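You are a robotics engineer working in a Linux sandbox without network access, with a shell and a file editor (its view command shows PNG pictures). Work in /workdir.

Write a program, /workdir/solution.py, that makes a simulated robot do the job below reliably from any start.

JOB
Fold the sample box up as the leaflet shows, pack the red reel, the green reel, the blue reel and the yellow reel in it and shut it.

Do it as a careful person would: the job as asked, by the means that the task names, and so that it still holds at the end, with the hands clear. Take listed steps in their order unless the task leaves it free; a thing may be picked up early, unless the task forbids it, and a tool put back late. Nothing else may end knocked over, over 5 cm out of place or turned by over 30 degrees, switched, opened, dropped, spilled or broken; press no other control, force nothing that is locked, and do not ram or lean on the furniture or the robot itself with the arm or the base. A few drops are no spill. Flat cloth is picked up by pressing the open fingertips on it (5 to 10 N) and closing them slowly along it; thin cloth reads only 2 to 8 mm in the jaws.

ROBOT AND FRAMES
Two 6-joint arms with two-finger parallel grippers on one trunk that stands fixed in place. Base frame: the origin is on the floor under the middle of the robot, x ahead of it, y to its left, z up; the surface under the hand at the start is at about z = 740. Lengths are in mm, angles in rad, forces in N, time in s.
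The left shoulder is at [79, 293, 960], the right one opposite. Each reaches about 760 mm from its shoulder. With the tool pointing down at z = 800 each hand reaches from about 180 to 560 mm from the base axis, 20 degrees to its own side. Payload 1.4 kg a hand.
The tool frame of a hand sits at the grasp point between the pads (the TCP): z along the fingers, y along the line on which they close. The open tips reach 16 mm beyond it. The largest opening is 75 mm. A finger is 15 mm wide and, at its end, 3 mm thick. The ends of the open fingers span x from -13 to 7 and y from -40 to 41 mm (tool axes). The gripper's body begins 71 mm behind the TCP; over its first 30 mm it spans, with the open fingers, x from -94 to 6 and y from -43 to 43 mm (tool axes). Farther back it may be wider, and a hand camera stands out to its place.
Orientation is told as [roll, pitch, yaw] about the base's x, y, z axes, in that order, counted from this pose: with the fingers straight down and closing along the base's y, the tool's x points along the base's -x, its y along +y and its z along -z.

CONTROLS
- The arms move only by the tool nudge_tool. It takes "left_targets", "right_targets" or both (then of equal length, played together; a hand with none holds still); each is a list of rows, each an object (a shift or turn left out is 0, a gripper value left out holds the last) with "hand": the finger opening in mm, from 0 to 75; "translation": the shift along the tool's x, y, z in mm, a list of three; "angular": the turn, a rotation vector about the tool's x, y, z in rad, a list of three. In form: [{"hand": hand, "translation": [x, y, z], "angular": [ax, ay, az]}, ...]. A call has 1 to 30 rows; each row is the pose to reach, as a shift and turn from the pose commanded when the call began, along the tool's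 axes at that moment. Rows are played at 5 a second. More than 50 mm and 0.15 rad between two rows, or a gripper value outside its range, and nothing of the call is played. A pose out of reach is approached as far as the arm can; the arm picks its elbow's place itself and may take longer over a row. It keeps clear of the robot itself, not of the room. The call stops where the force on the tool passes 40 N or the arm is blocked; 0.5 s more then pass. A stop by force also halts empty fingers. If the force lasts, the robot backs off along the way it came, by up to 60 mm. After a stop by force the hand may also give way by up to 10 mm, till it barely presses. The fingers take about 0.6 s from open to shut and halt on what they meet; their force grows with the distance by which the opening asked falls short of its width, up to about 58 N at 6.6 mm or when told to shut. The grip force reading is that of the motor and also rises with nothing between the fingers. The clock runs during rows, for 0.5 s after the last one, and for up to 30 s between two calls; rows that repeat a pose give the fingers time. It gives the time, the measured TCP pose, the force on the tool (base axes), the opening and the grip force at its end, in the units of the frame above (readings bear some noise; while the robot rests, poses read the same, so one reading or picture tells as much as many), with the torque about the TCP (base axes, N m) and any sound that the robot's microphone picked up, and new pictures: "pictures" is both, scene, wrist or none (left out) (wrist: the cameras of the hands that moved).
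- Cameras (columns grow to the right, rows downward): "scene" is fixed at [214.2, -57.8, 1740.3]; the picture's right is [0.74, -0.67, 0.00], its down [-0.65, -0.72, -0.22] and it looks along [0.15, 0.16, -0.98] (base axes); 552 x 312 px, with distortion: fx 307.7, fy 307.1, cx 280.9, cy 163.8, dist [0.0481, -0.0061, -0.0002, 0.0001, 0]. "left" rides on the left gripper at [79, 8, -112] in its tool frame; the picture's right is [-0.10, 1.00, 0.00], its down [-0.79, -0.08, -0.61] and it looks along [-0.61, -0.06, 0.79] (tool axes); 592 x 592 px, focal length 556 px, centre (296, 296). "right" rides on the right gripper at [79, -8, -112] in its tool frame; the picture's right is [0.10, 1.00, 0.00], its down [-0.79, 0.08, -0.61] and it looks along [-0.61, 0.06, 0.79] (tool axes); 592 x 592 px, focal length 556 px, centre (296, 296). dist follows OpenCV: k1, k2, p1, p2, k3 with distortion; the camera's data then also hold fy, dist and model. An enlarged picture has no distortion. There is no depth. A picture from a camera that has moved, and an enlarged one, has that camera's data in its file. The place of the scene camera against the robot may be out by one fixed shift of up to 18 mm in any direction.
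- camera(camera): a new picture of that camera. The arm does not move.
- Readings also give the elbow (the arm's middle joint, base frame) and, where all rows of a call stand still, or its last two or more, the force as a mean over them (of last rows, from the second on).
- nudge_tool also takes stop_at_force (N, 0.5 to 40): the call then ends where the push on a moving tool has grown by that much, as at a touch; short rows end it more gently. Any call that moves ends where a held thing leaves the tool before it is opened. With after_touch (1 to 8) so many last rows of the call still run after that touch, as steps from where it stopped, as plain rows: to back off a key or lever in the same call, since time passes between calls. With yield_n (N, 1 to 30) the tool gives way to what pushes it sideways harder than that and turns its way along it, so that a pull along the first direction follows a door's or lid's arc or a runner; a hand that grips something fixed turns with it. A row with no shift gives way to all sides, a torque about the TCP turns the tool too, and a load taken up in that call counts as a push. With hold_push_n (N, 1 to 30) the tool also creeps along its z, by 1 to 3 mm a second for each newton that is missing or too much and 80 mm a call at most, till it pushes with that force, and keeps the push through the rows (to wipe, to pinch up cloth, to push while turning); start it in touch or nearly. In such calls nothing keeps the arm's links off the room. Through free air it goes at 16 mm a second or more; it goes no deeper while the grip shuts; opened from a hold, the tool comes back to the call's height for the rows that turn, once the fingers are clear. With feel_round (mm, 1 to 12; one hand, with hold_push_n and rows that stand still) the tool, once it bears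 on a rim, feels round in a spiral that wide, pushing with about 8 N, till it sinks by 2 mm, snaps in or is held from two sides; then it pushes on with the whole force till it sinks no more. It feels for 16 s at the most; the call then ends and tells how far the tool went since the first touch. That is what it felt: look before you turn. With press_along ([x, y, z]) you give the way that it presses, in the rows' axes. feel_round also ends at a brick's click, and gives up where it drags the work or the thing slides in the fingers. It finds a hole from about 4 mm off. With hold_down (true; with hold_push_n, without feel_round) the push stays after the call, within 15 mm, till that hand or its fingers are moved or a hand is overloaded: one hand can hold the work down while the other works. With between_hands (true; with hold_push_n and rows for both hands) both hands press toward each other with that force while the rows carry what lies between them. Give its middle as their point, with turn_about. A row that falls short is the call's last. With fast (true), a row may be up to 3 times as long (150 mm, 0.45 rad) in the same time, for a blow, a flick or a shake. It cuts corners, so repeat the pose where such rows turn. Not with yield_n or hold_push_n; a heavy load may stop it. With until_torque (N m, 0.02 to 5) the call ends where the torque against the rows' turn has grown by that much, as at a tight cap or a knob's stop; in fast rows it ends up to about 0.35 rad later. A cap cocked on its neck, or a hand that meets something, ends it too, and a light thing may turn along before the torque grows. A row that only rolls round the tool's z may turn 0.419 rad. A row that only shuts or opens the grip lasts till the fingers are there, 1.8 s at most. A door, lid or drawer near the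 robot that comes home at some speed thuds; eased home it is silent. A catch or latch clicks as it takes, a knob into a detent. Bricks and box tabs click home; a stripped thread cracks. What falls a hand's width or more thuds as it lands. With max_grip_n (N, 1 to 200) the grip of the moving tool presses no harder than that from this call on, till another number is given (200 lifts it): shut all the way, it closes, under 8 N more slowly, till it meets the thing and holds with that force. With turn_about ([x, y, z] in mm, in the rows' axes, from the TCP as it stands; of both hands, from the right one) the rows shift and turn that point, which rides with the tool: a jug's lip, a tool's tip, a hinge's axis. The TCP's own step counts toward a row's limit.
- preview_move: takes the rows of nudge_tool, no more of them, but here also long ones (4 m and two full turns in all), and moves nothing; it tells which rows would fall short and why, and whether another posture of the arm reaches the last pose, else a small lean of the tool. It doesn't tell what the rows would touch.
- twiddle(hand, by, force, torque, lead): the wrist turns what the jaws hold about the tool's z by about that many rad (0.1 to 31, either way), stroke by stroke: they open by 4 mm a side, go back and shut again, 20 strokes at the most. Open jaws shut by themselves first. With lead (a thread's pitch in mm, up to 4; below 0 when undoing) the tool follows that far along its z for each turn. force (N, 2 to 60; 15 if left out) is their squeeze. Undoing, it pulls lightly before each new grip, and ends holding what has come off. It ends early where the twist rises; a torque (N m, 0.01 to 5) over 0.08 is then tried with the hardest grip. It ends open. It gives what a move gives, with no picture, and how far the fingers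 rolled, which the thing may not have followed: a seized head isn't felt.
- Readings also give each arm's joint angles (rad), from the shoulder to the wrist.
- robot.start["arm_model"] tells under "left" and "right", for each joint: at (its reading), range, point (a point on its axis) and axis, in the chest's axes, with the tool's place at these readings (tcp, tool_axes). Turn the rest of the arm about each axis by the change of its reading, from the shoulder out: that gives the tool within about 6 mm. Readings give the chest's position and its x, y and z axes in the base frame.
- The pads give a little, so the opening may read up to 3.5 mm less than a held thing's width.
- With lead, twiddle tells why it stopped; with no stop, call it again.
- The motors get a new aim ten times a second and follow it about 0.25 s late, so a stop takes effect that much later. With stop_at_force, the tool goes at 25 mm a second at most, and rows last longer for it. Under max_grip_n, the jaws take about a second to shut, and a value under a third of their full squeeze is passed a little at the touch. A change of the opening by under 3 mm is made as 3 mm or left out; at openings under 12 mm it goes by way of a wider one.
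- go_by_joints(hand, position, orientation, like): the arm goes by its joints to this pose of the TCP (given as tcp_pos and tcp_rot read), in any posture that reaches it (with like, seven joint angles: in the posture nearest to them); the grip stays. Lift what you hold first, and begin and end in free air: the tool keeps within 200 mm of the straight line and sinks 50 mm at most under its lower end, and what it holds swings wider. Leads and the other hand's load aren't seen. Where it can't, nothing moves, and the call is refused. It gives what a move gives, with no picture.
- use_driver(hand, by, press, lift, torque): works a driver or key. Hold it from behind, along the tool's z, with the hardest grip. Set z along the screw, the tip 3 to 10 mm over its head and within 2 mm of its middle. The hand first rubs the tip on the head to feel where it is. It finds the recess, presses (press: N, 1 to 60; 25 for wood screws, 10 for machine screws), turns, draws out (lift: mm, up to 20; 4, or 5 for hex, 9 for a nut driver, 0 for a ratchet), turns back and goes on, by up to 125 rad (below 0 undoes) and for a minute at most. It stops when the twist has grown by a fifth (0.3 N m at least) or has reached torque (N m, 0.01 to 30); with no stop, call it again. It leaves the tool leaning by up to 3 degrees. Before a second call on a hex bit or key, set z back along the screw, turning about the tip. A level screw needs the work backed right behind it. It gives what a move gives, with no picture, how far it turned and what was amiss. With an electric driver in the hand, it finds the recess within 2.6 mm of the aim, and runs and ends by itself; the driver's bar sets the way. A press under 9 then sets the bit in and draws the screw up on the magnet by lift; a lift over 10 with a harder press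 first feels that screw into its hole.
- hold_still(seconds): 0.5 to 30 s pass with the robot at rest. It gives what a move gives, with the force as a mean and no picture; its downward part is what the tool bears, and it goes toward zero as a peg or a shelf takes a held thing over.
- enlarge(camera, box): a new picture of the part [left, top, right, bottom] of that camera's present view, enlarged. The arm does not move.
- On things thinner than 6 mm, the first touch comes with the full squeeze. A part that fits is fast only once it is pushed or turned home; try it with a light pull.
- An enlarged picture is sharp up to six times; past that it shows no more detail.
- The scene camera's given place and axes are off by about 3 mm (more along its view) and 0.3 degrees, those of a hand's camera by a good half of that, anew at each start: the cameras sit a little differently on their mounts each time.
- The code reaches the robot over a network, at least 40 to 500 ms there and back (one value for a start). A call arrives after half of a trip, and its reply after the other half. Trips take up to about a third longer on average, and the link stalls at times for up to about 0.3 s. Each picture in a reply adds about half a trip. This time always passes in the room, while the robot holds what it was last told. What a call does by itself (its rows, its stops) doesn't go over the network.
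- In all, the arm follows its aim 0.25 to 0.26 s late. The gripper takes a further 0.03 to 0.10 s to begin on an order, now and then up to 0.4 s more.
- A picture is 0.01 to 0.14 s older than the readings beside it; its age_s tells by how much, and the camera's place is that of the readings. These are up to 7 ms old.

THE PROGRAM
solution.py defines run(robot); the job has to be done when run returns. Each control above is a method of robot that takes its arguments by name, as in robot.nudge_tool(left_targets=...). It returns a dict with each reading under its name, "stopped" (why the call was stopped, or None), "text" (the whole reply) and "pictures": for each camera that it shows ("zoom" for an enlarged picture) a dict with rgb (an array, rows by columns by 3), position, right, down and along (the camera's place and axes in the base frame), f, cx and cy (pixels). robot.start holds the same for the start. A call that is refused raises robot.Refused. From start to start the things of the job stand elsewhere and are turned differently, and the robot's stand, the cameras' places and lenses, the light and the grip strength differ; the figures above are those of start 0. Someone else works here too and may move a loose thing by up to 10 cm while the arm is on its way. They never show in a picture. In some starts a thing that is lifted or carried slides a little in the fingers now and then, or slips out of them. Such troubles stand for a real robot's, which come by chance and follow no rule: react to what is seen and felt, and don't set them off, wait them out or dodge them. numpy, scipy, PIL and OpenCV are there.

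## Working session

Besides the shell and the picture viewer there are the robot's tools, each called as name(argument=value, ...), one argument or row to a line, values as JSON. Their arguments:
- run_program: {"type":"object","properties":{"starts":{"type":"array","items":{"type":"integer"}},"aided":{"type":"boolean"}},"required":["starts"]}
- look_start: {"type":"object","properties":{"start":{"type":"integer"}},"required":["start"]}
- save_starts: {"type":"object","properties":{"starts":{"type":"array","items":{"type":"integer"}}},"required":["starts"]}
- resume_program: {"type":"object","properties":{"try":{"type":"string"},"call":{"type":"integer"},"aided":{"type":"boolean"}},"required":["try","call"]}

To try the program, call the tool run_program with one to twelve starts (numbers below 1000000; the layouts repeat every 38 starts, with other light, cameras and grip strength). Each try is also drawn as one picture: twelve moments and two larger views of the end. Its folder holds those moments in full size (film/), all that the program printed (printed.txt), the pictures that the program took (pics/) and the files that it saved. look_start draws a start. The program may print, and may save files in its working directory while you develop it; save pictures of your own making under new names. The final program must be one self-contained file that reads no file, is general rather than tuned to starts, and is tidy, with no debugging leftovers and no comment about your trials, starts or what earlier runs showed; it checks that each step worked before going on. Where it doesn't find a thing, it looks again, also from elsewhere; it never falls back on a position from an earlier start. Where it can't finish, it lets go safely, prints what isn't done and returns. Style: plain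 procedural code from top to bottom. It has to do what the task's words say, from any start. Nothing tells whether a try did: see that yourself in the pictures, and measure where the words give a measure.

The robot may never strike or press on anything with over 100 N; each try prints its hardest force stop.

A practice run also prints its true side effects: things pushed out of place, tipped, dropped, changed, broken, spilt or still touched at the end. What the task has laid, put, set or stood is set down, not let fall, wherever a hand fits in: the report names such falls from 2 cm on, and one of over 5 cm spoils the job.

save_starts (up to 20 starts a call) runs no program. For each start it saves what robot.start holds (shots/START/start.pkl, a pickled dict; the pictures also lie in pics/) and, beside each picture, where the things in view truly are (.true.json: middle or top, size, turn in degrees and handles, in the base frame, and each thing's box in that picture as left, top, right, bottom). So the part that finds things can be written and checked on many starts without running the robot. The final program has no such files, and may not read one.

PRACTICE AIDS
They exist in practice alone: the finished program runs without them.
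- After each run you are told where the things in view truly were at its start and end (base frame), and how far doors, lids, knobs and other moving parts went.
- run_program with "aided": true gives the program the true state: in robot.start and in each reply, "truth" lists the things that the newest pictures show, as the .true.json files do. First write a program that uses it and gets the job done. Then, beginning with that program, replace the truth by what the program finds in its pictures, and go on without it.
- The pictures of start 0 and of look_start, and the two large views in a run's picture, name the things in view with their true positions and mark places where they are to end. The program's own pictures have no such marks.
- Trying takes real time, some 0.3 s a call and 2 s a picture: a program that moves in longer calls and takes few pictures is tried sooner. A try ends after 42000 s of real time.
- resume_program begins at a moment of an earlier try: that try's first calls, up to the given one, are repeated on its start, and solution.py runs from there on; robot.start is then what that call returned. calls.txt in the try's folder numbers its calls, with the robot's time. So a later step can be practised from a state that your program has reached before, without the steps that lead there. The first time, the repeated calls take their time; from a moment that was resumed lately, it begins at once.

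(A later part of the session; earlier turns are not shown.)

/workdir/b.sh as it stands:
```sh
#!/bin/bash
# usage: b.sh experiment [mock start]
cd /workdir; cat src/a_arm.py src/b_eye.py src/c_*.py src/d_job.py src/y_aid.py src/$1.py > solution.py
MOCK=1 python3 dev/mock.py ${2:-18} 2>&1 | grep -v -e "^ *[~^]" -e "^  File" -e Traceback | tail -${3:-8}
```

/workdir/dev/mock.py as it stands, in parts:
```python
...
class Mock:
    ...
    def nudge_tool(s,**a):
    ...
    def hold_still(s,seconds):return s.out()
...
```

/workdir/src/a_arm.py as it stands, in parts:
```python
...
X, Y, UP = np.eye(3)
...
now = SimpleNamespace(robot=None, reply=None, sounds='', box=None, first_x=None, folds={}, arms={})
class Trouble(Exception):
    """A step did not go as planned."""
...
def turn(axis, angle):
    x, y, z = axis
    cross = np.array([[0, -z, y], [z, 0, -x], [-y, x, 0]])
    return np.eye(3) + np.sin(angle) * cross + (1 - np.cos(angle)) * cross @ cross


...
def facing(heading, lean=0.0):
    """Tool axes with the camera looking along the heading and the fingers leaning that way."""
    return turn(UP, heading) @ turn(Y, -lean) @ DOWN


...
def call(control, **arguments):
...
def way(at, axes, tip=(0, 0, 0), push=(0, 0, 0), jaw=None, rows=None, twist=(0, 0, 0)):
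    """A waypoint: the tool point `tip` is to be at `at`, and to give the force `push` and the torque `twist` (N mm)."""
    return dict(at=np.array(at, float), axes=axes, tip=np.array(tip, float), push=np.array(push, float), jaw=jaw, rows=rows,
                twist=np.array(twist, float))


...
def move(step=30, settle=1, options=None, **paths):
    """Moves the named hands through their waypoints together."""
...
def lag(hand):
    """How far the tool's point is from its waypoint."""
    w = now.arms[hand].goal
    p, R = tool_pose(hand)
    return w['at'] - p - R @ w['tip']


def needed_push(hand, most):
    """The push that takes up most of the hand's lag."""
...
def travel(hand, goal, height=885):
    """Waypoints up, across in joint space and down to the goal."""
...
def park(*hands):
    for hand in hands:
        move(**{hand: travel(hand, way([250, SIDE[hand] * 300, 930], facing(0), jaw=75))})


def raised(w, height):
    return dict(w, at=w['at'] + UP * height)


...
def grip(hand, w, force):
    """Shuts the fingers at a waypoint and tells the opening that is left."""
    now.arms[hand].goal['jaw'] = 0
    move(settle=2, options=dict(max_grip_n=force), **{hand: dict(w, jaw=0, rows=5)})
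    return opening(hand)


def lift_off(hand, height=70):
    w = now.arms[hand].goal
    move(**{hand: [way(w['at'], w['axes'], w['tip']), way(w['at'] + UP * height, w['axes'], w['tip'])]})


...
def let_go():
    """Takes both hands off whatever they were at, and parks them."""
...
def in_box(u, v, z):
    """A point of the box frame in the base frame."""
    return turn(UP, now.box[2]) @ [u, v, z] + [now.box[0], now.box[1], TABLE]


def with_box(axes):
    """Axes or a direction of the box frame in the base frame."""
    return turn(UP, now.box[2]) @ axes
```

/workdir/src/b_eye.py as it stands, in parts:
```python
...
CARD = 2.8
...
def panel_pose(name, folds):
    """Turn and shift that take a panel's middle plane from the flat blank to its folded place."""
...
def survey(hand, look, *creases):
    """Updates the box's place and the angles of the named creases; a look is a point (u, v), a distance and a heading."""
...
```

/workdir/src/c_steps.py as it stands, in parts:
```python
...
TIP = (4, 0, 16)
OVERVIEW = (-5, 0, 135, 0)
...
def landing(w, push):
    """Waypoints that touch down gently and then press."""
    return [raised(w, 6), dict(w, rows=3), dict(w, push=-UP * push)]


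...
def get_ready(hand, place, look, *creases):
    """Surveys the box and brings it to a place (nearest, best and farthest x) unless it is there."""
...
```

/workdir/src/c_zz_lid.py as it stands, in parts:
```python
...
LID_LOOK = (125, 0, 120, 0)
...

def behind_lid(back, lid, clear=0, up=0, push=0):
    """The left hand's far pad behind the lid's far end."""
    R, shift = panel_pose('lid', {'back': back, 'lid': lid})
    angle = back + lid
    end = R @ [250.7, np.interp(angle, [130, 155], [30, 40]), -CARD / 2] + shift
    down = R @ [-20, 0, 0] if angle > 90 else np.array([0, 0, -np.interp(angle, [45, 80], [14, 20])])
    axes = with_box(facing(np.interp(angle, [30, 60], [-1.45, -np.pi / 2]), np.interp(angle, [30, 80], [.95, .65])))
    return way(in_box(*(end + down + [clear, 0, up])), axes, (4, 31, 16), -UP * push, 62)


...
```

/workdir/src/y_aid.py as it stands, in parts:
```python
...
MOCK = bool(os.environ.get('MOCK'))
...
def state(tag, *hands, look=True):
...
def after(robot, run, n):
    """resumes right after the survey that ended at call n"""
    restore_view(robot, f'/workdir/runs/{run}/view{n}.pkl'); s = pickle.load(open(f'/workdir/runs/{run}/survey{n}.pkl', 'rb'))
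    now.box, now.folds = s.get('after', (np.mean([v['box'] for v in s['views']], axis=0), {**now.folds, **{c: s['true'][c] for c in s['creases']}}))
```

```bash
cd /workdir; cp src/c_zz_lid.py dev/lid_fork.py; python3 - <<'E'
import re
p='src/c_zz_lid.py'; s=open(p).read()
a=s.index('def behind_lid'); 
s=s[:a]+'''def behind_lid(back, lid, clear=0, up=0):
    """The left hand's far pad behind the lid's far end."""
    R, shift = panel_pose('lid', {'back': back, 'lid': lid})
    angle = back + lid
    down = R @ [-20, 0, 0] if angle > 90 else np.array([0, 0, -np.interp(angle, [45, 80], [14, 20])])
    axes = with_box(facing(np.interp(angle, [30, 60], [-1.45, -np.pi / 2]), np.interp(angle, [30, 80], [.95, .65])))
    return way(in_box(*(R @ [250.7, 30, -CARD / 2] + shift + down + [clear, 0, up])), axes, (4, 31, 16), jaw=62)


def over_corner(lid, tuck, up=0, inside=38):
    """The left hand's far fingertip on the lid, so far from its end, and the near one on the tuck."""
    folds = {'back': 90, 'lid': lid, 'tuck': tuck}
    far, near = (R @ [250.7 + along, 30, -CARD / 2] + shift
                 for along, (R, shift) in ((-inside, panel_pose('lid', folds)), (25, panel_pose('tuck', folds))))
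    du, _, dz = far - near - UP * up
    jaw = np.hypot(du, dz)
    return way(in_box(*near) + UP * up, with_box(turn(Y, -np.arctan2(dz, du)) @ facing(-np.pi / 2, .65)), (4, -jaw / 2, 16), jaw=jaw)


def on_lid(lid, up=0, push=0):
    """The left hand's far fingertip on the lid, with the near one clear of the front wall."""
    R, shift = panel_pose('lid', {'back': 90, 'lid': lid})
    axes = with_box(turn(Y, .12) @ facing(-np.pi / 2, .65))
    return way(in_box(*(R @ [250.7 - 38, 30, -CARD / 2] + shift + UP * up)), axes, (4, 33, 16), -UP * push, 66)


def stop(end, clear=0, up=0, v=10):
    """The right hand's shut fingers against the front (-1) or back (1) wall."""
    axes = with_box(turn(Y, .3 if end > 0 else -.52) @ facing(np.pi / 2, .68))
    return way(in_box(end * (73 + clear), v, 36 + up), axes, (4, end * 3, 16), jaw=0)


def push_lid(ways, most, backed=False):
    """Takes the left hand through waypoints, while the right one keeps its place if it backs the box."""
    for w in ways:
        backing = dict(right=dict(stop(1), push=needed_push('right', most))) if backed else {}
        move(left=dict(w, push=needed_push('left', most)), **backing)
        if np.linalg.norm(lag('left')) > 24:
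            raise Trouble('the lid has caught on something')


def swing_lid():
    """The left hand brings the lid over, while the right one keeps the box from sliding."""
    back, lid = now.folds['back'], now.folds.get('lid', 0)
    grip('right', now.arms['right'].goal, 15)
    move(step=12, right=travel('right', stop(-1, 10, 35), 850) + [stop(-1, 10), stop(-1, 2)])
    move(step=15, left=travel('left', behind_lid(back, lid, 14, 50), 915) + [behind_lid(back, lid, 14), behind_lid(back, lid)])
    push_lid([behind_lid(angle, lid) for angle in np.arange(back + 3, 90, 3)], 4)
    push_lid([behind_lid(90, angle) for angle in np.arange(lid, 41, 3)], 4)
    move(right=[stop(-1, 7, v=5), stop(-1, 10, v=-110)])
    push_lid([behind_lid(90, angle) for angle in np.arange(42, 64, 3)], 4)


def tuck_in():
    """The right hand backs the box while the left one turns the tuck in and takes it down behind the inner wall."""
    move(step=20, right=[stop(-1, 10, 40, -130), stop(1, 15, 40, -130), stop(1, 15, 10)])
    move(step=5, right=[stop(1, 8), stop(1)])
    rest = min(now.folds['tuck'], 70)
    push_lid([over_corner(65, rest, 10, inside) for inside in (22, 28, 33, 38)], 4)
    push_lid([over_corner(66, angle) for angle in [*np.linspace(rest, 110, 9), 110, 110]], 10, True)
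    push_lid([over_corner(angle, 106) for angle in (68, 70, 72, 74, 76, 76)], 10, True)
    move(left=[over_corner(76, 75, 4), on_lid(77)], right=dict(stop(1), rows=4))


def press_lid():
    push_lid([on_lid(angle) for angle in np.arange(79, 92, 2)], 8)
    move(left=dict(on_lid(90, push=12), rows=5))
    move(left=dict(on_lid(90), rows=6))
    move(step=3, left=on_lid(90, 20), right=stop(1, 12))
    lift_off('right', 50)
    lift_off('left', 50)


def shut_lid():
    get_ready('left', (364, 371, 379), OVERVIEW)
    place = now.box
    survey('left', LID_LOOK, 'back')
    now.box = place
    park('left')
    swing_lid()
    tuck_in()
    press_lid()
    park('right', 'left')
'''
open(p,'w').write(s)
E
cat > src/e5.py <<'E'
def run(robot):
    after(robot, '107_start3', 732)
    now.folds['back'] = 34
    park('left')
    global push_lid
    plain = push_lid
    def push_lid(ways, most, backed=False):
        for i, w in enumerate(ways):
            plain([w], most, backed)
            if not MOCK and (i == len(ways) - 1 or backed and i % 2 == 0 or most == 8):
                now.truth = []
                for c in 'scene', 'left', 'right': call('camera', camera=c)
                state(f'{i}', 'left', 'right', look=False)
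    try:
        swing_lid(); tuck_in(); press_lid()
    except Trouble as t:
        print(t); state('x', 'left', 'right'); let_go()
    park('right', 'left'); state('end')
E
GAP=25 ./b.sh e5 3 60
```

```text
   ARMS 32 24 [[363.0, 48.0, 907.0], [278.0, 18.0, 798.0]] ([(3, -24, 23, -29), (3, -84, 65, -62)], [307.0, 44.0, 946.0])
   ARMS 33 18 [[358.0, 48.0, 904.0], [278.0, 18.0, 798.0]] ([(3, -24, 23, -29), (3, -84, 65, -62)], [302.0, 44.0, 943.0])
   ARMS 34 13 [[353.0, 48.0, 901.0], [278.0, 18.0, 798.0]] ([(3, -24, 23, -29), (3, -84, 65, -62)], [297.0, 44.0, 940.0])
   ARMS 35 8 [[348.0, 48.0, 898.0], [278.0, 18.0, 798.0]] ([(3, -24, 23, -29), (3, -84, 65, -62)], [292.0, 44.0, 937.0])
   ARMS 36 3 [[343.0, 48.0, 895.0], [278.0, 18.0, 798.0]] ([(3, -24, 23, -29), (3, -84, 65, -62)], [287.0, 45.0, 934.0])
   ARMS 37 -1 [[339.0, 48.0, 891.0], [278.0, 18.0, 798.0]] ([(3, -24, 23, -29), (3, -84, 65, -62)], [283.0, 45.0, 930.0])
   ARMS 38 3 [[339.0, 48.0, 891.0], [270.0, 13.0, 805.0]] ([(3, -24, 23, -29), (3, -84, 65, -62)], [283.0, 45.0, 930.0])
   ARMS 49 16 [[324.0, 50.0, 853.0], [447.0, 18.0, 801.0]] ([(3, -84, 65, -62), (3, -84, 65, -62)], [406.0, 17.0, 937.0])
   ARMS 50 14 [[327.0, 49.0, 852.0], [447.0, 18.0, 801.0]] ([(3, -84, 65, -62), (3, -84, 65, -62)], [412.0, 17.0, 934.0])
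   ARMS 51 13 [[330.0, 49.0, 851.0], [447.0, 18.0, 801.0]] ([(3, -84, 65, -62), (3, -84, 65, -62)], [416.0, 17.0, 931.0])
   ARMS 52 13 [[332.0, 49.0, 850.0], [447.0, 18.0, 801.0]] ([(3, -84, 65, -62), (3, -84, 65, -62)], [420.0, 17.0, 928.0])
   ARMS 53 17 [[328.0, 48.0, 849.0], [447.0, 18.0, 801.0]] ([(3, -84, 65, -62), (3, -84, 65, -62)], [406.0, 16.0, 937.0])
   ARMS 54 22 [[326.0, 49.0, 843.0], [447.0, 18.0, 801.0]] ([(3, -84, 65, -62), (3, -84, 65, -62)], [392.0, 16.0, 941.0])
   ARMS 55 25 [[327.0, 49.0, 842.0], [447.0, 18.0, 801.0]] ([(3, -84, 65, -62), (3, -84, 65, -62)], [388.0, 16.0, 942.0])
   ARMS 70 8 [[320.0, 50.0, 828.0], [447.0, 18.0, 801.0]] ([(3, -84, 65, -62), (3, -84, 65, -62)], [399.0, 18.0, 915.0])
   ARMS 71 12 [[314.0, 51.0, 820.0], [447.0, 18.0, 801.0]] ([(3, -84, 65, -62), (3, -84, 65, -62)], [394.0, 18.0, 906.0])
   ARMS 72 15 [[312.0, 50.0, 817.0], [447.0, 18.0, 801.0]] ([(3, -84, 65, -62), (3, -84, 65, -62)], [392.0, 17.0, 903.0])
   ARMS 73 18 [[311.0, 50.0, 814.0], [447.0, 18.0, 801.0]] ([(3, -84, 65, -62), (3, -84, 65, -62)], [390.0, 16.0, 900.0])
   ARMS 74 19 [[310.0, 50.0, 811.0], [447.0, 18.0, 801.0]] ([(3, -84, 65, -62), (3, -84, 65, -62)], [390.0, 16.0, 896.0])
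   ARMS 75 21 [[310.0, 50.0, 807.0], [447.0, 18.0, 801.0]] ([(3, -84, 65, -62), (3, -84, 65, -62)], [390.0, 17.0, 893.0])
   ARMS 76 21 [[310.0, 50.0, 804.0], [447.0, 18.0, 801.0]] ([(1, 77, 12, -50), (3, -84, 65, -62)], [417.0, 69.0, 933.0])
   ARMS 77 20 [[310.0, 50.0, 801.0], [447.0, 18.0, 801.0]] ([(1, 77, 12, -50), (3, -84, 65, -62)], [417.0, 69.0, 930.0])
   ARMS 78 9 [[281.0, 79.0, 781.0], [447.0, 18.0, 801.0]] ([(1, 80, -12, -14), (3, -84, 65, -62)], [387.0, 61.0, 935.0])
   ARMS 79 10 [[280.0, 80.0, 781.0], [447.0, 18.0, 801.0]] ([(1, 80, -12, -14), (3, -84, 65, -62)], [386.0, 61.0, 935.0])
   ARMS 80 15 [[315.0, 46.0, 819.0], [452.0, 13.0, 793.0]] ([(3, -84, 65, -62), (3, -84, 65, -62)], [393.0, 14.0, 906.0])
   ARMS 81 17 [[316.0, 45.0, 837.0], [464.0, 14.0, 857.0]] ([(1, 80, -12, -14), (3, -84, 65, -62)], [401.0, 51.0, 1004.0])
   ARMS 82 17 [[316.0, 45.0, 837.0], [464.0, 14.0, 857.0]] ([(1, 80, -12, -14), (3, -84, 65, -62)], [401.0, 51.0, 1004.0])
   ARMS 83 18 [[316.0, 45.0, 887.0], [463.0, 13.0, 903.0]] ([(1, 77, 12, -50), (3, -84, 65, -62)], [420.0, 67.0, 1018.0])
mock ok 85 calls
```

```bash
cd /workdir; python3 - <<'E'
p='src/c_zz_lid.py'; s=open(p).read()
s=s.replace("def stop(end, clear=0, up=0, v=10):","def stop(end, clear=0, up=0, v=0):")
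s=s.replace("turn(Y, .3 if end > 0 else -.52) @ facing(np.pi / 2, .68))\n    return way(in_box(end","turn(Y, end * .5) @ facing(np.pi / 2, .8))\n    return way(in_box(end")
s=s.replace("stop(-1, 7, v=5)","stop(-1, 7, v=-5)")
s=s.replace("""right=dict(stop(1), rows=4))
""","""right=dict(stop(1), rows=4))
    move(right=[stop(1, 15), stop(1, 15, 40, -130)])
    park('right')
""")
s=s.replace("""    move(step=3, left=on_lid(90, 20), right=stop(1, 12))
    lift_off('right', 50)
""","""    move(step=3, left=on_lid(90, 20))
""")
s=s.replace("park('right', 'left')","park('left')")
open(p,'w').write(s)
E
sed -i "s/park('right', 'left')/park('left')/" src/e5.py; GAP=45 ./b.sh e5 3 60 | cut -c1-150
```

```text
   ARMS 29 45 [[380.0, 47.0, 913.0], [280.0, 5.0, 798.0]] ([(3, -24, 23, -29), (3, -84, 65, -62)], [324.0, 44.0, 952.0])
   ARMS 30 40 [[374.0, 47.0, 911.0], [280.0, 5.0, 798.0]] ([(3, -24, 23, -29), (3, -84, 65, -62)], [318.0, 44.0, 950.0])
   ARMS 31 36 [[369.0, 47.0, 909.0], [280.0, 5.0, 798.0]] ([(3, -24, 23, -29), (3, -84, 65, -62)], [313.0, 44.0, 948.0])
   ARMS 32 31 [[363.0, 48.0, 907.0], [280.0, 5.0, 798.0]] ([(3, -24, 23, -29), (3, -84, 65, -62)], [307.0, 44.0, 946.0])
   ARMS 33 27 [[358.0, 48.0, 904.0], [280.0, 5.0, 798.0]] ([(3, -24, 23, -29), (3, -84, 65, -62)], [302.0, 44.0, 943.0])
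   ARMS 34 24 [[353.0, 48.0, 901.0], [280.0, 5.0, 798.0]] ([(3, -24, 23, -29), (3, -84, 65, -62)], [297.0, 44.0, 940.0])
   ARMS 35 21 [[348.0, 48.0, 898.0], [280.0, 5.0, 798.0]] ([(3, -24, 23, -29), (3, -84, 65, -62)], [292.0, 44.0, 937.0])
   ARMS 36 19 [[343.0, 48.0, 895.0], [280.0, 5.0, 798.0]] ([(3, -24, 23, -29), (3, -84, 65, -62)], [287.0, 45.0, 934.0])
   ARMS 37 17 [[339.0, 48.0, 891.0], [280.0, 5.0, 798.0]] ([(3, -24, 23, -29), (3, -84, 65, -62)], [283.0, 45.0, 930.0])
   room right 770 0.018 [ 285. -109.  776.] [ 0.62  0.19  3.04 -0.98  1.16 -1.  ]
   ARMS 38 24 [[339.0, 48.0, 891.0], [271.0, 1.0, 805.0]] ([(3, -24, 23, -29), (3, -84, 65, -62)], [283.0, 45.0, 930.0])
   room right 779 0.014 [ 285. -115.  789.] [ 0.59  0.04  3.04 -0.82  1.13 -1.03]
   ARMS 49 17 [[324.0, 50.0, 853.0], [448.0, 8.0, 799.0]] ([(3, -84, 65, -62), (3, -84, 65, -62)], [406.0, 17.0, 937.0])
   ARMS 50 10 [[327.0, 49.0, 852.0], [448.0, 8.0, 799.0]] ([(3, -84, 65, -62), (3, -84, 65, -62)], [412.0, 17.0, 934.0])
   ARMS 51 4 [[330.0, 49.0, 851.0], [448.0, 8.0, 799.0]] ([(3, -84, 65, -62), (3, -84, 65, -62)], [416.0, 17.0, 931.0])
   ARMS 52 0 [[332.0, 49.0, 850.0], [448.0, 8.0, 799.0]] ([(3, -84, 65, -62), (3, -84, 65, -62)], [420.0, 17.0, 928.0])
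   ARMS 53 16 [[328.0, 48.0, 849.0], [448.0, 8.0, 799.0]] ([(3, -84, 65, -62), (3, -84, 65, -62)], [406.0, 16.0, 937.0])
   ARMS 54 31 [[326.0, 49.0, 843.0], [448.0, 8.0, 799.0]] ([(3, -84, 65, -62), (3, -84, 65, -62)], [392.0, 16.0, 941.0])
   ARMS 55 35 [[327.0, 49.0, 842.0], [448.0, 8.0, 799.0]] ([(3, -84, 65, -62), (3, -84, 65, -62)], [388.0, 16.0, 942.0])
   ARMS 56 39 [[328.0, 49.0, 840.0], [448.0, 8.0, 799.0]] ([(3, -84, 65, -62), (3, -84, 65, -62)], [384.0, 16.0, 943.0])
   ARMS 57 43 [[329.0, 50.0, 839.0], [448.0, 8.0, 799.0]] ([(3, -84, 65, -62), (3, -84, 65, -62)], [380.0, 15.0, 944.0])
   ARMS 70 19 [[320.0, 50.0, 828.0], [448.0, 8.0, 799.0]] ([(3, -84, 65, -62), (3, -84, 65, -62)], [399.0, 18.0, 915.0])
   ARMS 71 38 [[320.0, 50.0, 828.0], [465.0, 1.0, 791.0]] ([(3, -84, 65, -62), (3, -84, 65, -62)], [399.0, 18.0, 915.0])
   room right 804 0.029 [ 460. -158.  896.] [ 0.15  0.89  0.96  1.51  0.8  -1.21]
mock ok 85 calls
```

```bash
cd /workdir; python3 - <<'E'
p='src/c_zz_lid.py'; s=open(p).read()
a=s.index('def stop('); b=s.index('def push_lid')
s=s[:a]+'''def stop(u, v=-8, z=36):
    """The right hand's shut fingers beside the box, leaning away from its middle."""
    return way(in_box(u, v, z), with_box(turn(Y, np.clip(u / 150, -.5, .5)) @ facing(np.pi / 2, .75)), (4, np.sign(u) * 3, 16), jaw=0)


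'''+s[b:]
s=s.replace("dict(stop(1), push","dict(stop(73), push")
s=s.replace("travel('right', stop(-1, 10, 35), 850) + [stop(-1, 10), stop(-1, 2)]","travel('right', stop(-83, z=70), 850) + [stop(-83), stop(-75)]")
s=s.replace("[stop(-1, 7, v=-5), stop(-1, 10, v=-110)]","[stop(-80, -12), stop(-83, -60, 45), stop(-80, -110, 70)]")
s=s.replace("[stop(-1, 10, 40, -130), stop(1, 15, 40, -130), stop(1, 15, 10)]","[stop(90, -110, 70), stop(90, z=45)]")
s=s.replace("[stop(1, 8), stop(1)]","[stop(81), stop(73)]")
s=s.replace("dict(stop(1), rows=4)","dict(stop(73), rows=4)")
s=s.replace("[stop(1, 15), stop(1, 15, 40, -130)]","[stop(88), stop(90, -110, 70)]")
s=s.replace("over_corner(65, rest, 10, inside) for inside in (22, 28, 33, 38)","over_corner(66, rest, 7, inside) for inside in (22, 27, 31, 35)").replace("inside=38","inside=35").replace("250.7 - 38","250.7 - 35")
s=s.replace("np.arange(42, 64, 3)","np.arange(42, 65, 3)")
open(p,'w').write(s)
E
GAP=30 ./b.sh e5 3 60 | cut -c1-150
```

```text
   ARMS 33 29 [[358.0, 48.0, 904.0], [279.0, -2.0, 798.0]] ([(3, -22, -25, 20), (3, -84, 65, -62)], [321.0, 18.0, 902.0])
   ARMS 34 25 [[353.0, 48.0, 901.0], [279.0, -2.0, 798.0]] ([(3, -24, 23, -29), (3, -84, 65, -62)], [297.0, 44.0, 940.0])
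   ARMS 35 23 [[348.0, 48.0, 898.0], [279.0, -2.0, 798.0]] ([(3, -24, 23, -29), (3, -84, 65, -62)], [292.0, 44.0, 937.0])
   ARMS 36 20 [[343.0, 48.0, 895.0], [279.0, -2.0, 798.0]] ([(3, -24, 23, -29), (3, -84, 65, -62)], [287.0, 45.0, 934.0])
   ARMS 37 19 [[339.0, 48.0, 891.0], [279.0, -2.0, 798.0]] ([(3, -24, 23, -29), (3, -84, 65, -62)], [283.0, 45.0, 930.0])
   ARMS 38 25 [[339.0, 48.0, 891.0], [271.0, -6.0, 805.0]] ([(3, -24, 23, -29), (3, -84, 65, -62)], [283.0, 45.0, 930.0])
   ARMS 49 26 [[322.0, 50.0, 848.0], [449.0, -1.0, 797.0]] ([(3, -84, 65, -62), (3, -84, 65, -62)], [396.0, 17.0, 939.0])
   ARMS 50 19 [[325.0, 50.0, 848.0], [449.0, -1.0, 797.0]] ([(3, -84, 65, -62), (3, -84, 65, -62)], [402.0, 17.0, 936.0])
   ARMS 51 15 [[327.0, 50.0, 847.0], [449.0, -1.0, 797.0]] ([(3, -84, 65, -62), (3, -84, 65, -62)], [406.0, 17.0, 934.0])
   ARMS 52 10 [[329.0, 50.0, 847.0], [449.0, -1.0, 797.0]] ([(3, -84, 65, -62), (3, -84, 65, -62)], [410.0, 17.0, 931.0])
   ARMS 53 23 [[325.0, 49.0, 848.0], [449.0, -1.0, 797.0]] ([(3, -84, 65, -62), (3, -84, 65, -62)], [399.0, 16.0, 939.0])
   ARMS 70 20 [[317.0, 50.0, 829.0], [449.0, -1.0, 797.0]] ([(3, -84, 65, -62), (3, -84, 65, -62)], [396.0, 18.0, 915.0])
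   room right 804 0.029 [ 444. -162.  914.] [ 0.18  0.81  1.    1.51  0.91 -1.02]
mock ok 85 calls
```

```bash
cd /workdir; python3 - <<'E'
p='src/c_zz_lid.py'; s=open(p).read()
s=s.replace("R @ [250.7 + along, 30,","R @ [250.7 + along, 34,").replace("R @ [250.7 - 35, 30,","R @ [250.7 - 35, 34,")
s=s.replace("@ facing(-np.pi / 2, .65)), (4, -jaw","@ facing(-np.pi / 2, .7)), (4, -jaw")
open(p,'w').write(s)
E
cat >> src/e5.py <<'E'
    if MOCK: return
    w = way([330, -160, 740], facing(0, .1), TIP, jaw=40)
    move(right=travel('right', raised(w, 50))); move(step=10, right=landing(w, 15)); print(now.reply['right_force'], now.reply['right_tcp_pos'])
    r = now.robot.nudge_tool(left_targets=[dict(translation=[0, 20 * i, 0]) for i in (1, 2)], stop_at_force=.5); print(r['stopped'], r['right_force'], r['right_tcp_pos'])
    r = now.robot.hold_still(seconds=2); print(r['right_force'], r['right_tcp_pos'])
    r = now.robot.nudge_tool(right_targets=[dict(translation=[0, 0, 0])] * 3); print(r['right_force'], r['right_tcp_pos'])
E
GAP=22 ./b.sh e5 3 60 | cut -c1-150
```

```text
   ARMS 36 20 [[343.0, 48.0, 895.0], [279.0, -2.0, 798.0]] ([(3, -24, 23, -29), (3, -84, 65, -62)], [287.0, 45.0, 934.0])
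   ARMS 37 19 [[339.0, 48.0, 891.0], [279.0, -2.0, 798.0]] ([(3, -24, 23, -29), (3, -84, 65, -62)], [283.0, 45.0, 930.0])
   ARMS 50 22 [[325.0, 54.0, 847.0], [449.0, -1.0, 797.0]] ([(3, -84, 65, -62), (3, -84, 65, -62)], [402.0, 26.0, 937.0])
   ARMS 51 17 [[327.0, 54.0, 847.0], [449.0, -1.0, 797.0]] ([(3, -84, 65, -62), (3, -84, 65, -62)], [407.0, 27.0, 935.0])
   ARMS 52 13 [[329.0, 54.0, 846.0], [449.0, -1.0, 797.0]] ([(3, -84, 65, -62), (3, -84, 65, -62)], [410.0, 27.0, 932.0])
   ARMS 70 21 [[316.0, 54.0, 829.0], [449.0, -1.0, 797.0]] ([(3, -84, 65, -62), (3, -84, 65, -62)], [396.0, 22.0, 915.0])
   room right 804 0.029 [ 444. -162.  914.] [ 0.18  0.81  1.    1.51  0.91 -1.02]
mock ok 85 calls
```

resume_program(
  try="107_start3",
  call=732,
  aided=true,
)

```text
start 3: the program ran to its end; ended at 1875 s after 154 calls; force stops 0; side effects: none; picture: runs/108_start3/film.png
truly, at the start (base frame, mm): sample box middle [421.0, 24.0, 741.0], turned -106.0 degrees; reel middle [497.0, 382.0, 754.0], turned -3.0 degrees; sample box inside top [423.0, 24.0, 743.0], turned -106.0 degrees; reel middle [502.0, 472.0, 754.0], turned -3.0 degrees; reel middle [479.0, -225.0, 754.0], turned -111.0 degrees; reel middle [563.0, -257.0, 754.0], turned -111.0 degrees; sample box right front ear middle [298.0, -50.0, 741.0], turned to -0.0 degrees (shut 90.0, open 0.0); sample box right side middle [392.0, -77.0, 741.0], turned to -0.0 degrees (shut 90.0, open 0.0); sample box left front ear middle [357.0, 153.0, 741.0], turned to -0.0 degrees (shut 90.0, open 0.0); sample box front wall middle [329.0, 51.0, 741.0], turned to -0.0 degrees (shut 90.0, open 0.0); sample box right back ear middle [483.0, -104.0, 741.0], turned to 0.0 degrees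 (shut 90.0, open 0.0); sample box wall top middle [303.0, 59.0, 741.0], turned to -0.0 degrees (shut 90.0, open 0.0); sample box inner wall middle [277.0, 66.0, 741.0], turned to 0.0 degrees (shut 90.0, open 0.0); sample box left side middle [451.0, 126.0, 741.0], turned to -0.0 degrees (shut 90.0, open 0.0); sample box back wall middle [513.0, -3.0, 741.0], turned to -0.0 degrees (shut 90.0, open 0.0); second sample tray middle [521.0, -241.0, 746.0], turned -111.0 degrees
truly, at the end (base frame, mm): sample box inside top [365.0, 7.0, 743.0], turned -88.0 degrees; sample box right side middle [366.0, -74.0, 766.0], turned to 89.7 degrees (shut 90.0, open 0.0); sample box right lid wing middle [371.0, -69.0, 768.0], turned to 91.9 degrees (shut 90.0, open 0.0); sample box lid flap middle [303.0, 5.0, 763.0], turned to 84.3 degrees (shut 90.0, open 0.0); sample box inner wall middle [299.0, 5.0, 766.0], turned to 92.4 degrees (shut 90.0, open 0.0); sample box front wall middle [292.0, 5.0, 766.0], turned to 89.4 degrees (shut 90.0, open 0.0); sample box wall top middle [295.0, 5.0, 790.0], turned to 86.8 degrees (shut 90.0, open 0.0); sample box lid middle [371.0, 7.0, 786.0], turned to 95.3 degrees (shut 90.0, open 0.0); second sample tray middle [520.0, -244.0, 746.0], turned -110.0 degrees; sample box left lid wing middle [366.0, 84.0, 768.0], turned to 90.2 degrees (shut 90.0, open 0.0); sample box left side middle [361.0, 89.0, 766.0], turned to 89.9 degrees (shut 90.0, open 0.0); first sample tray middle [500.0, 427.0, 746.0], turned -3.0 degrees
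truly, parts that move: sample box right front ear turns from 90 (shut) to 0 (open) degrees: -0 at the start, -0 to 89.6 on the way, 89.6 at the end; sample box right side turns from 90 (shut) to 0 (open) degrees: -0 at the start, -0 to 89.7 on the way, 89.7 at the end; sample box left front ear turns from 90 (shut) to 0 (open) degrees: -0 at the start, -0 to 89.6 on the way, 89.6 at the end; sample box front wall turns from 90 (shut) to 0 (open) degrees: -0 at the start, -0 to 89.4 on the way, 89.4 at the end; sample box right back ear turns from 90 (shut) to 0 (open) degrees: 0 at the start, 0 to 93.2 on the way, 89.3 at the end; sample box wall top turns from 90 (shut) to 0 (open) degrees: -0 at the start, -0 to 86.8 on the way, 86.8 at the end; sample box inner wall turns from 90 (shut) to 0 (open) degrees: 0 at the start, 0 to 92.4 on the way, 92.4 at the end; sample box left side turns from 90 (shut) to 0 (open) degrees: -0 at the start, -0 to 90 on the way, 89.9 at the end
e[-2,-1,0] F[6,-1,0] o61.8 g0 r e[2,6,1] F[-1,-2,2] o0.3 g0 | 368,7,741 y1 t0 front=89 inner=92 lbe=89 ls=90 lw=90 lid=7 rfe=90 rs=89 rw=93 top=87 tuck=57 
13 #776 l e[0,-1,1] F[5,-1,0] o61.9 g1 r e[1,6,0] F[-2,-1,2] o0.1 g0 | 368,9,741 y2 t0 lid=38 
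7 #788 l e[-1,1,2] F[2,1,1] o61.8 g0 r e[0,5,0] F[1,3,-2] o0.3 g0 | 367,9,741 y3 t0 lid=61 
3 #797 l e[0,0,1] F[-4,-1,0] o54.9 g0 r e[-1,6,-4] F[7,2,-1] o0.3 g0 | 363,9,741 y4 t0 back=89 lid=64 rbe=93 
0 #801 l e[-2,2,-1] F[4,-1,1] o54.9 g0 r e[-1,2,-2] F[-2,-1,-2] o0.3 g0 | 363,9,741 y4 t0 lid=68 tuck=60 
2 #806 l e[-4,2,-1] F[1,1,1] o51.9 g0 r e[0,2,1] F[10,4,-3] o0.3 g0 | 363,9,741 y4 t0 back=86 lid=71 tuck=64 
4 #811 l e[-3,1,-3] F[2,0,0] o46.1 g1 r e[2,1,1] F[3,2,-2] o0.1 g0 | 365,8,741 y3 t0 lfe=90 lid=74 rbe=89 tuck=74 
6 #816 l e[-4,1,-1] F[1,0,1] o42.2 g1 r e[3,-2,0] F[-5,-2,0] o0.1 g0 | 366,7,741 y3 t0 tuck=82 
8 #821 l e[-5,1,-3] F[2,-1,1] o36.7 g1 r e[3,-1,0] F[2,0,-2] o0.0 g0 | 368,6,741 y3 t0 tuck=94 
10 #826 l e[-2,2,-2] F[0,0,-1] o36.7 g1 r e[4,-2,1] F[-4,-2,-2] o0.0 g0 | 368,6,741 y2 t0 back=85 tuck=96 
0 #830 l e[2,0,2] F[0,2,2] o39.9 g2 r e[5,-2,2] F[-1,-1,-1] o0.0 g0 | 369,5,741 y2 t0 tuck=98 
2 #835 l e[1,0,0] F[-2,2,4] o39.9 g1 r e[4,-2,2] F[10,1,0] o0.0 g0 | 369,5,741 y2 t0 lid=77 tuck=96 
4 #840 l e[-3,1,-1] F[-2,2,4] o39.9 g2 r e[2,0,1] F[-1,-3,0] o0.0 g0 | 368,6,741 y2 t0 back=88 lid=80 tuck=95 
5 #844 l e[-2,0,-2] F[-2,2,3] o39.9 g0 r e[2,0,1] F[3,-3,1] o0.0 g0 | 368,6,741 y2 t0  
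0 #851 l e[3,0,3] F[-1,2,4] o65.7 g0 r e[5,5,1] F[3,0,1] o75.0 g0 | 364,7,741 y2 t0 back=86 tuck=92 
1 #855 l e[2,0,0] F[2,1,4] o65.7 g0 r e[5,5,1] F[4,0,2] o75.0 g0 | 364,7,741 y2 t0 lid=83 
2 #859 l e[0,0,-1] F[-2,2,2] o65.7 g0 r e[5,5,1] F[3,0,1] o75.0 g0 | 364,7,741 y2 t0 lid=86 
3 #863 l e[0,0,0] F[1,1,4] o65.7 g0 r e[5,5,1] F[2,1,1] o75.0 g0 | 364,7,741 y2 t0  
4 #867 l e[0,-1,0] F[2,2,3] o65.7 g0 r e[5,5,1] F[3,2,1] o75.0 g0 | 364,7,741 y2 t0 lid=89 tuck=90 
5 #871 l e[-1,-1,0] F[1,1,2] o65.7 g1 r e[5,5,1] F[3,0,0] o75.0 g0 | 364,7,741 y2 t0 lid=91 
6 #875 l e[-1,-1,1] F[1,0,3] o65.7 g0 r e[4,5,0] F[2,0,1] o75.0 g0 | 364,7,741 y2 t0 tuck=87 
end #881 | 364,7,741 y2 t0 lid=95 tuck=84 
[0.8, 0.1, 14.5] [331.0, -145.0, 756.1]
stopped in row 1 (left hand): the force on the tool changed by as much as was asked; the commanded pose now lies on the row's line, as far along as the tool got [0.7, -0.2, 0.4] [330.8, -144.8, 757.7]
[-0.1, -0.7, 1.0] [330.8, -144.8, 757.6]
[0.6, -0.9, 1.1] [330.8, -144.8, 757.6]
```

```bash
cd /workdir; ls runs/108_start3/pics | tail -8; head -3 runs/108_start3/printed.txt | cut -c1-200
```

```text
941_scene.json
941_scene.png
942_left.json
942_left.png
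943_right.json
943_right.png
949_scene.json
949_scene.png
17 #759 l e[-2,-1,0] F[6,-1,0] o61.8 g0 r e[2,6,1] F[-1,-2,2] o0.3 g0 | 368,7,741 y1 t0 front=89 inner=92 lbe=89 ls=90 lw=90 lid=7 rfe=90 rs=89 rw=93 top=87 tuck=57 
13 #776 l e[0,-1,1] F[5,-1,0] o61.9 g1 r e[1,6,0] F[-2,-1,2] o0.1 g0 | 368,9,741 y2 t0 lid=38 
7 #788 l e[-1,1,2] F[2,1,1] o61.8 g0 r e[0,5,0] F[1,3,-2] o0.3 g0 | 367,9,741 y3 t0 lid=61 
```

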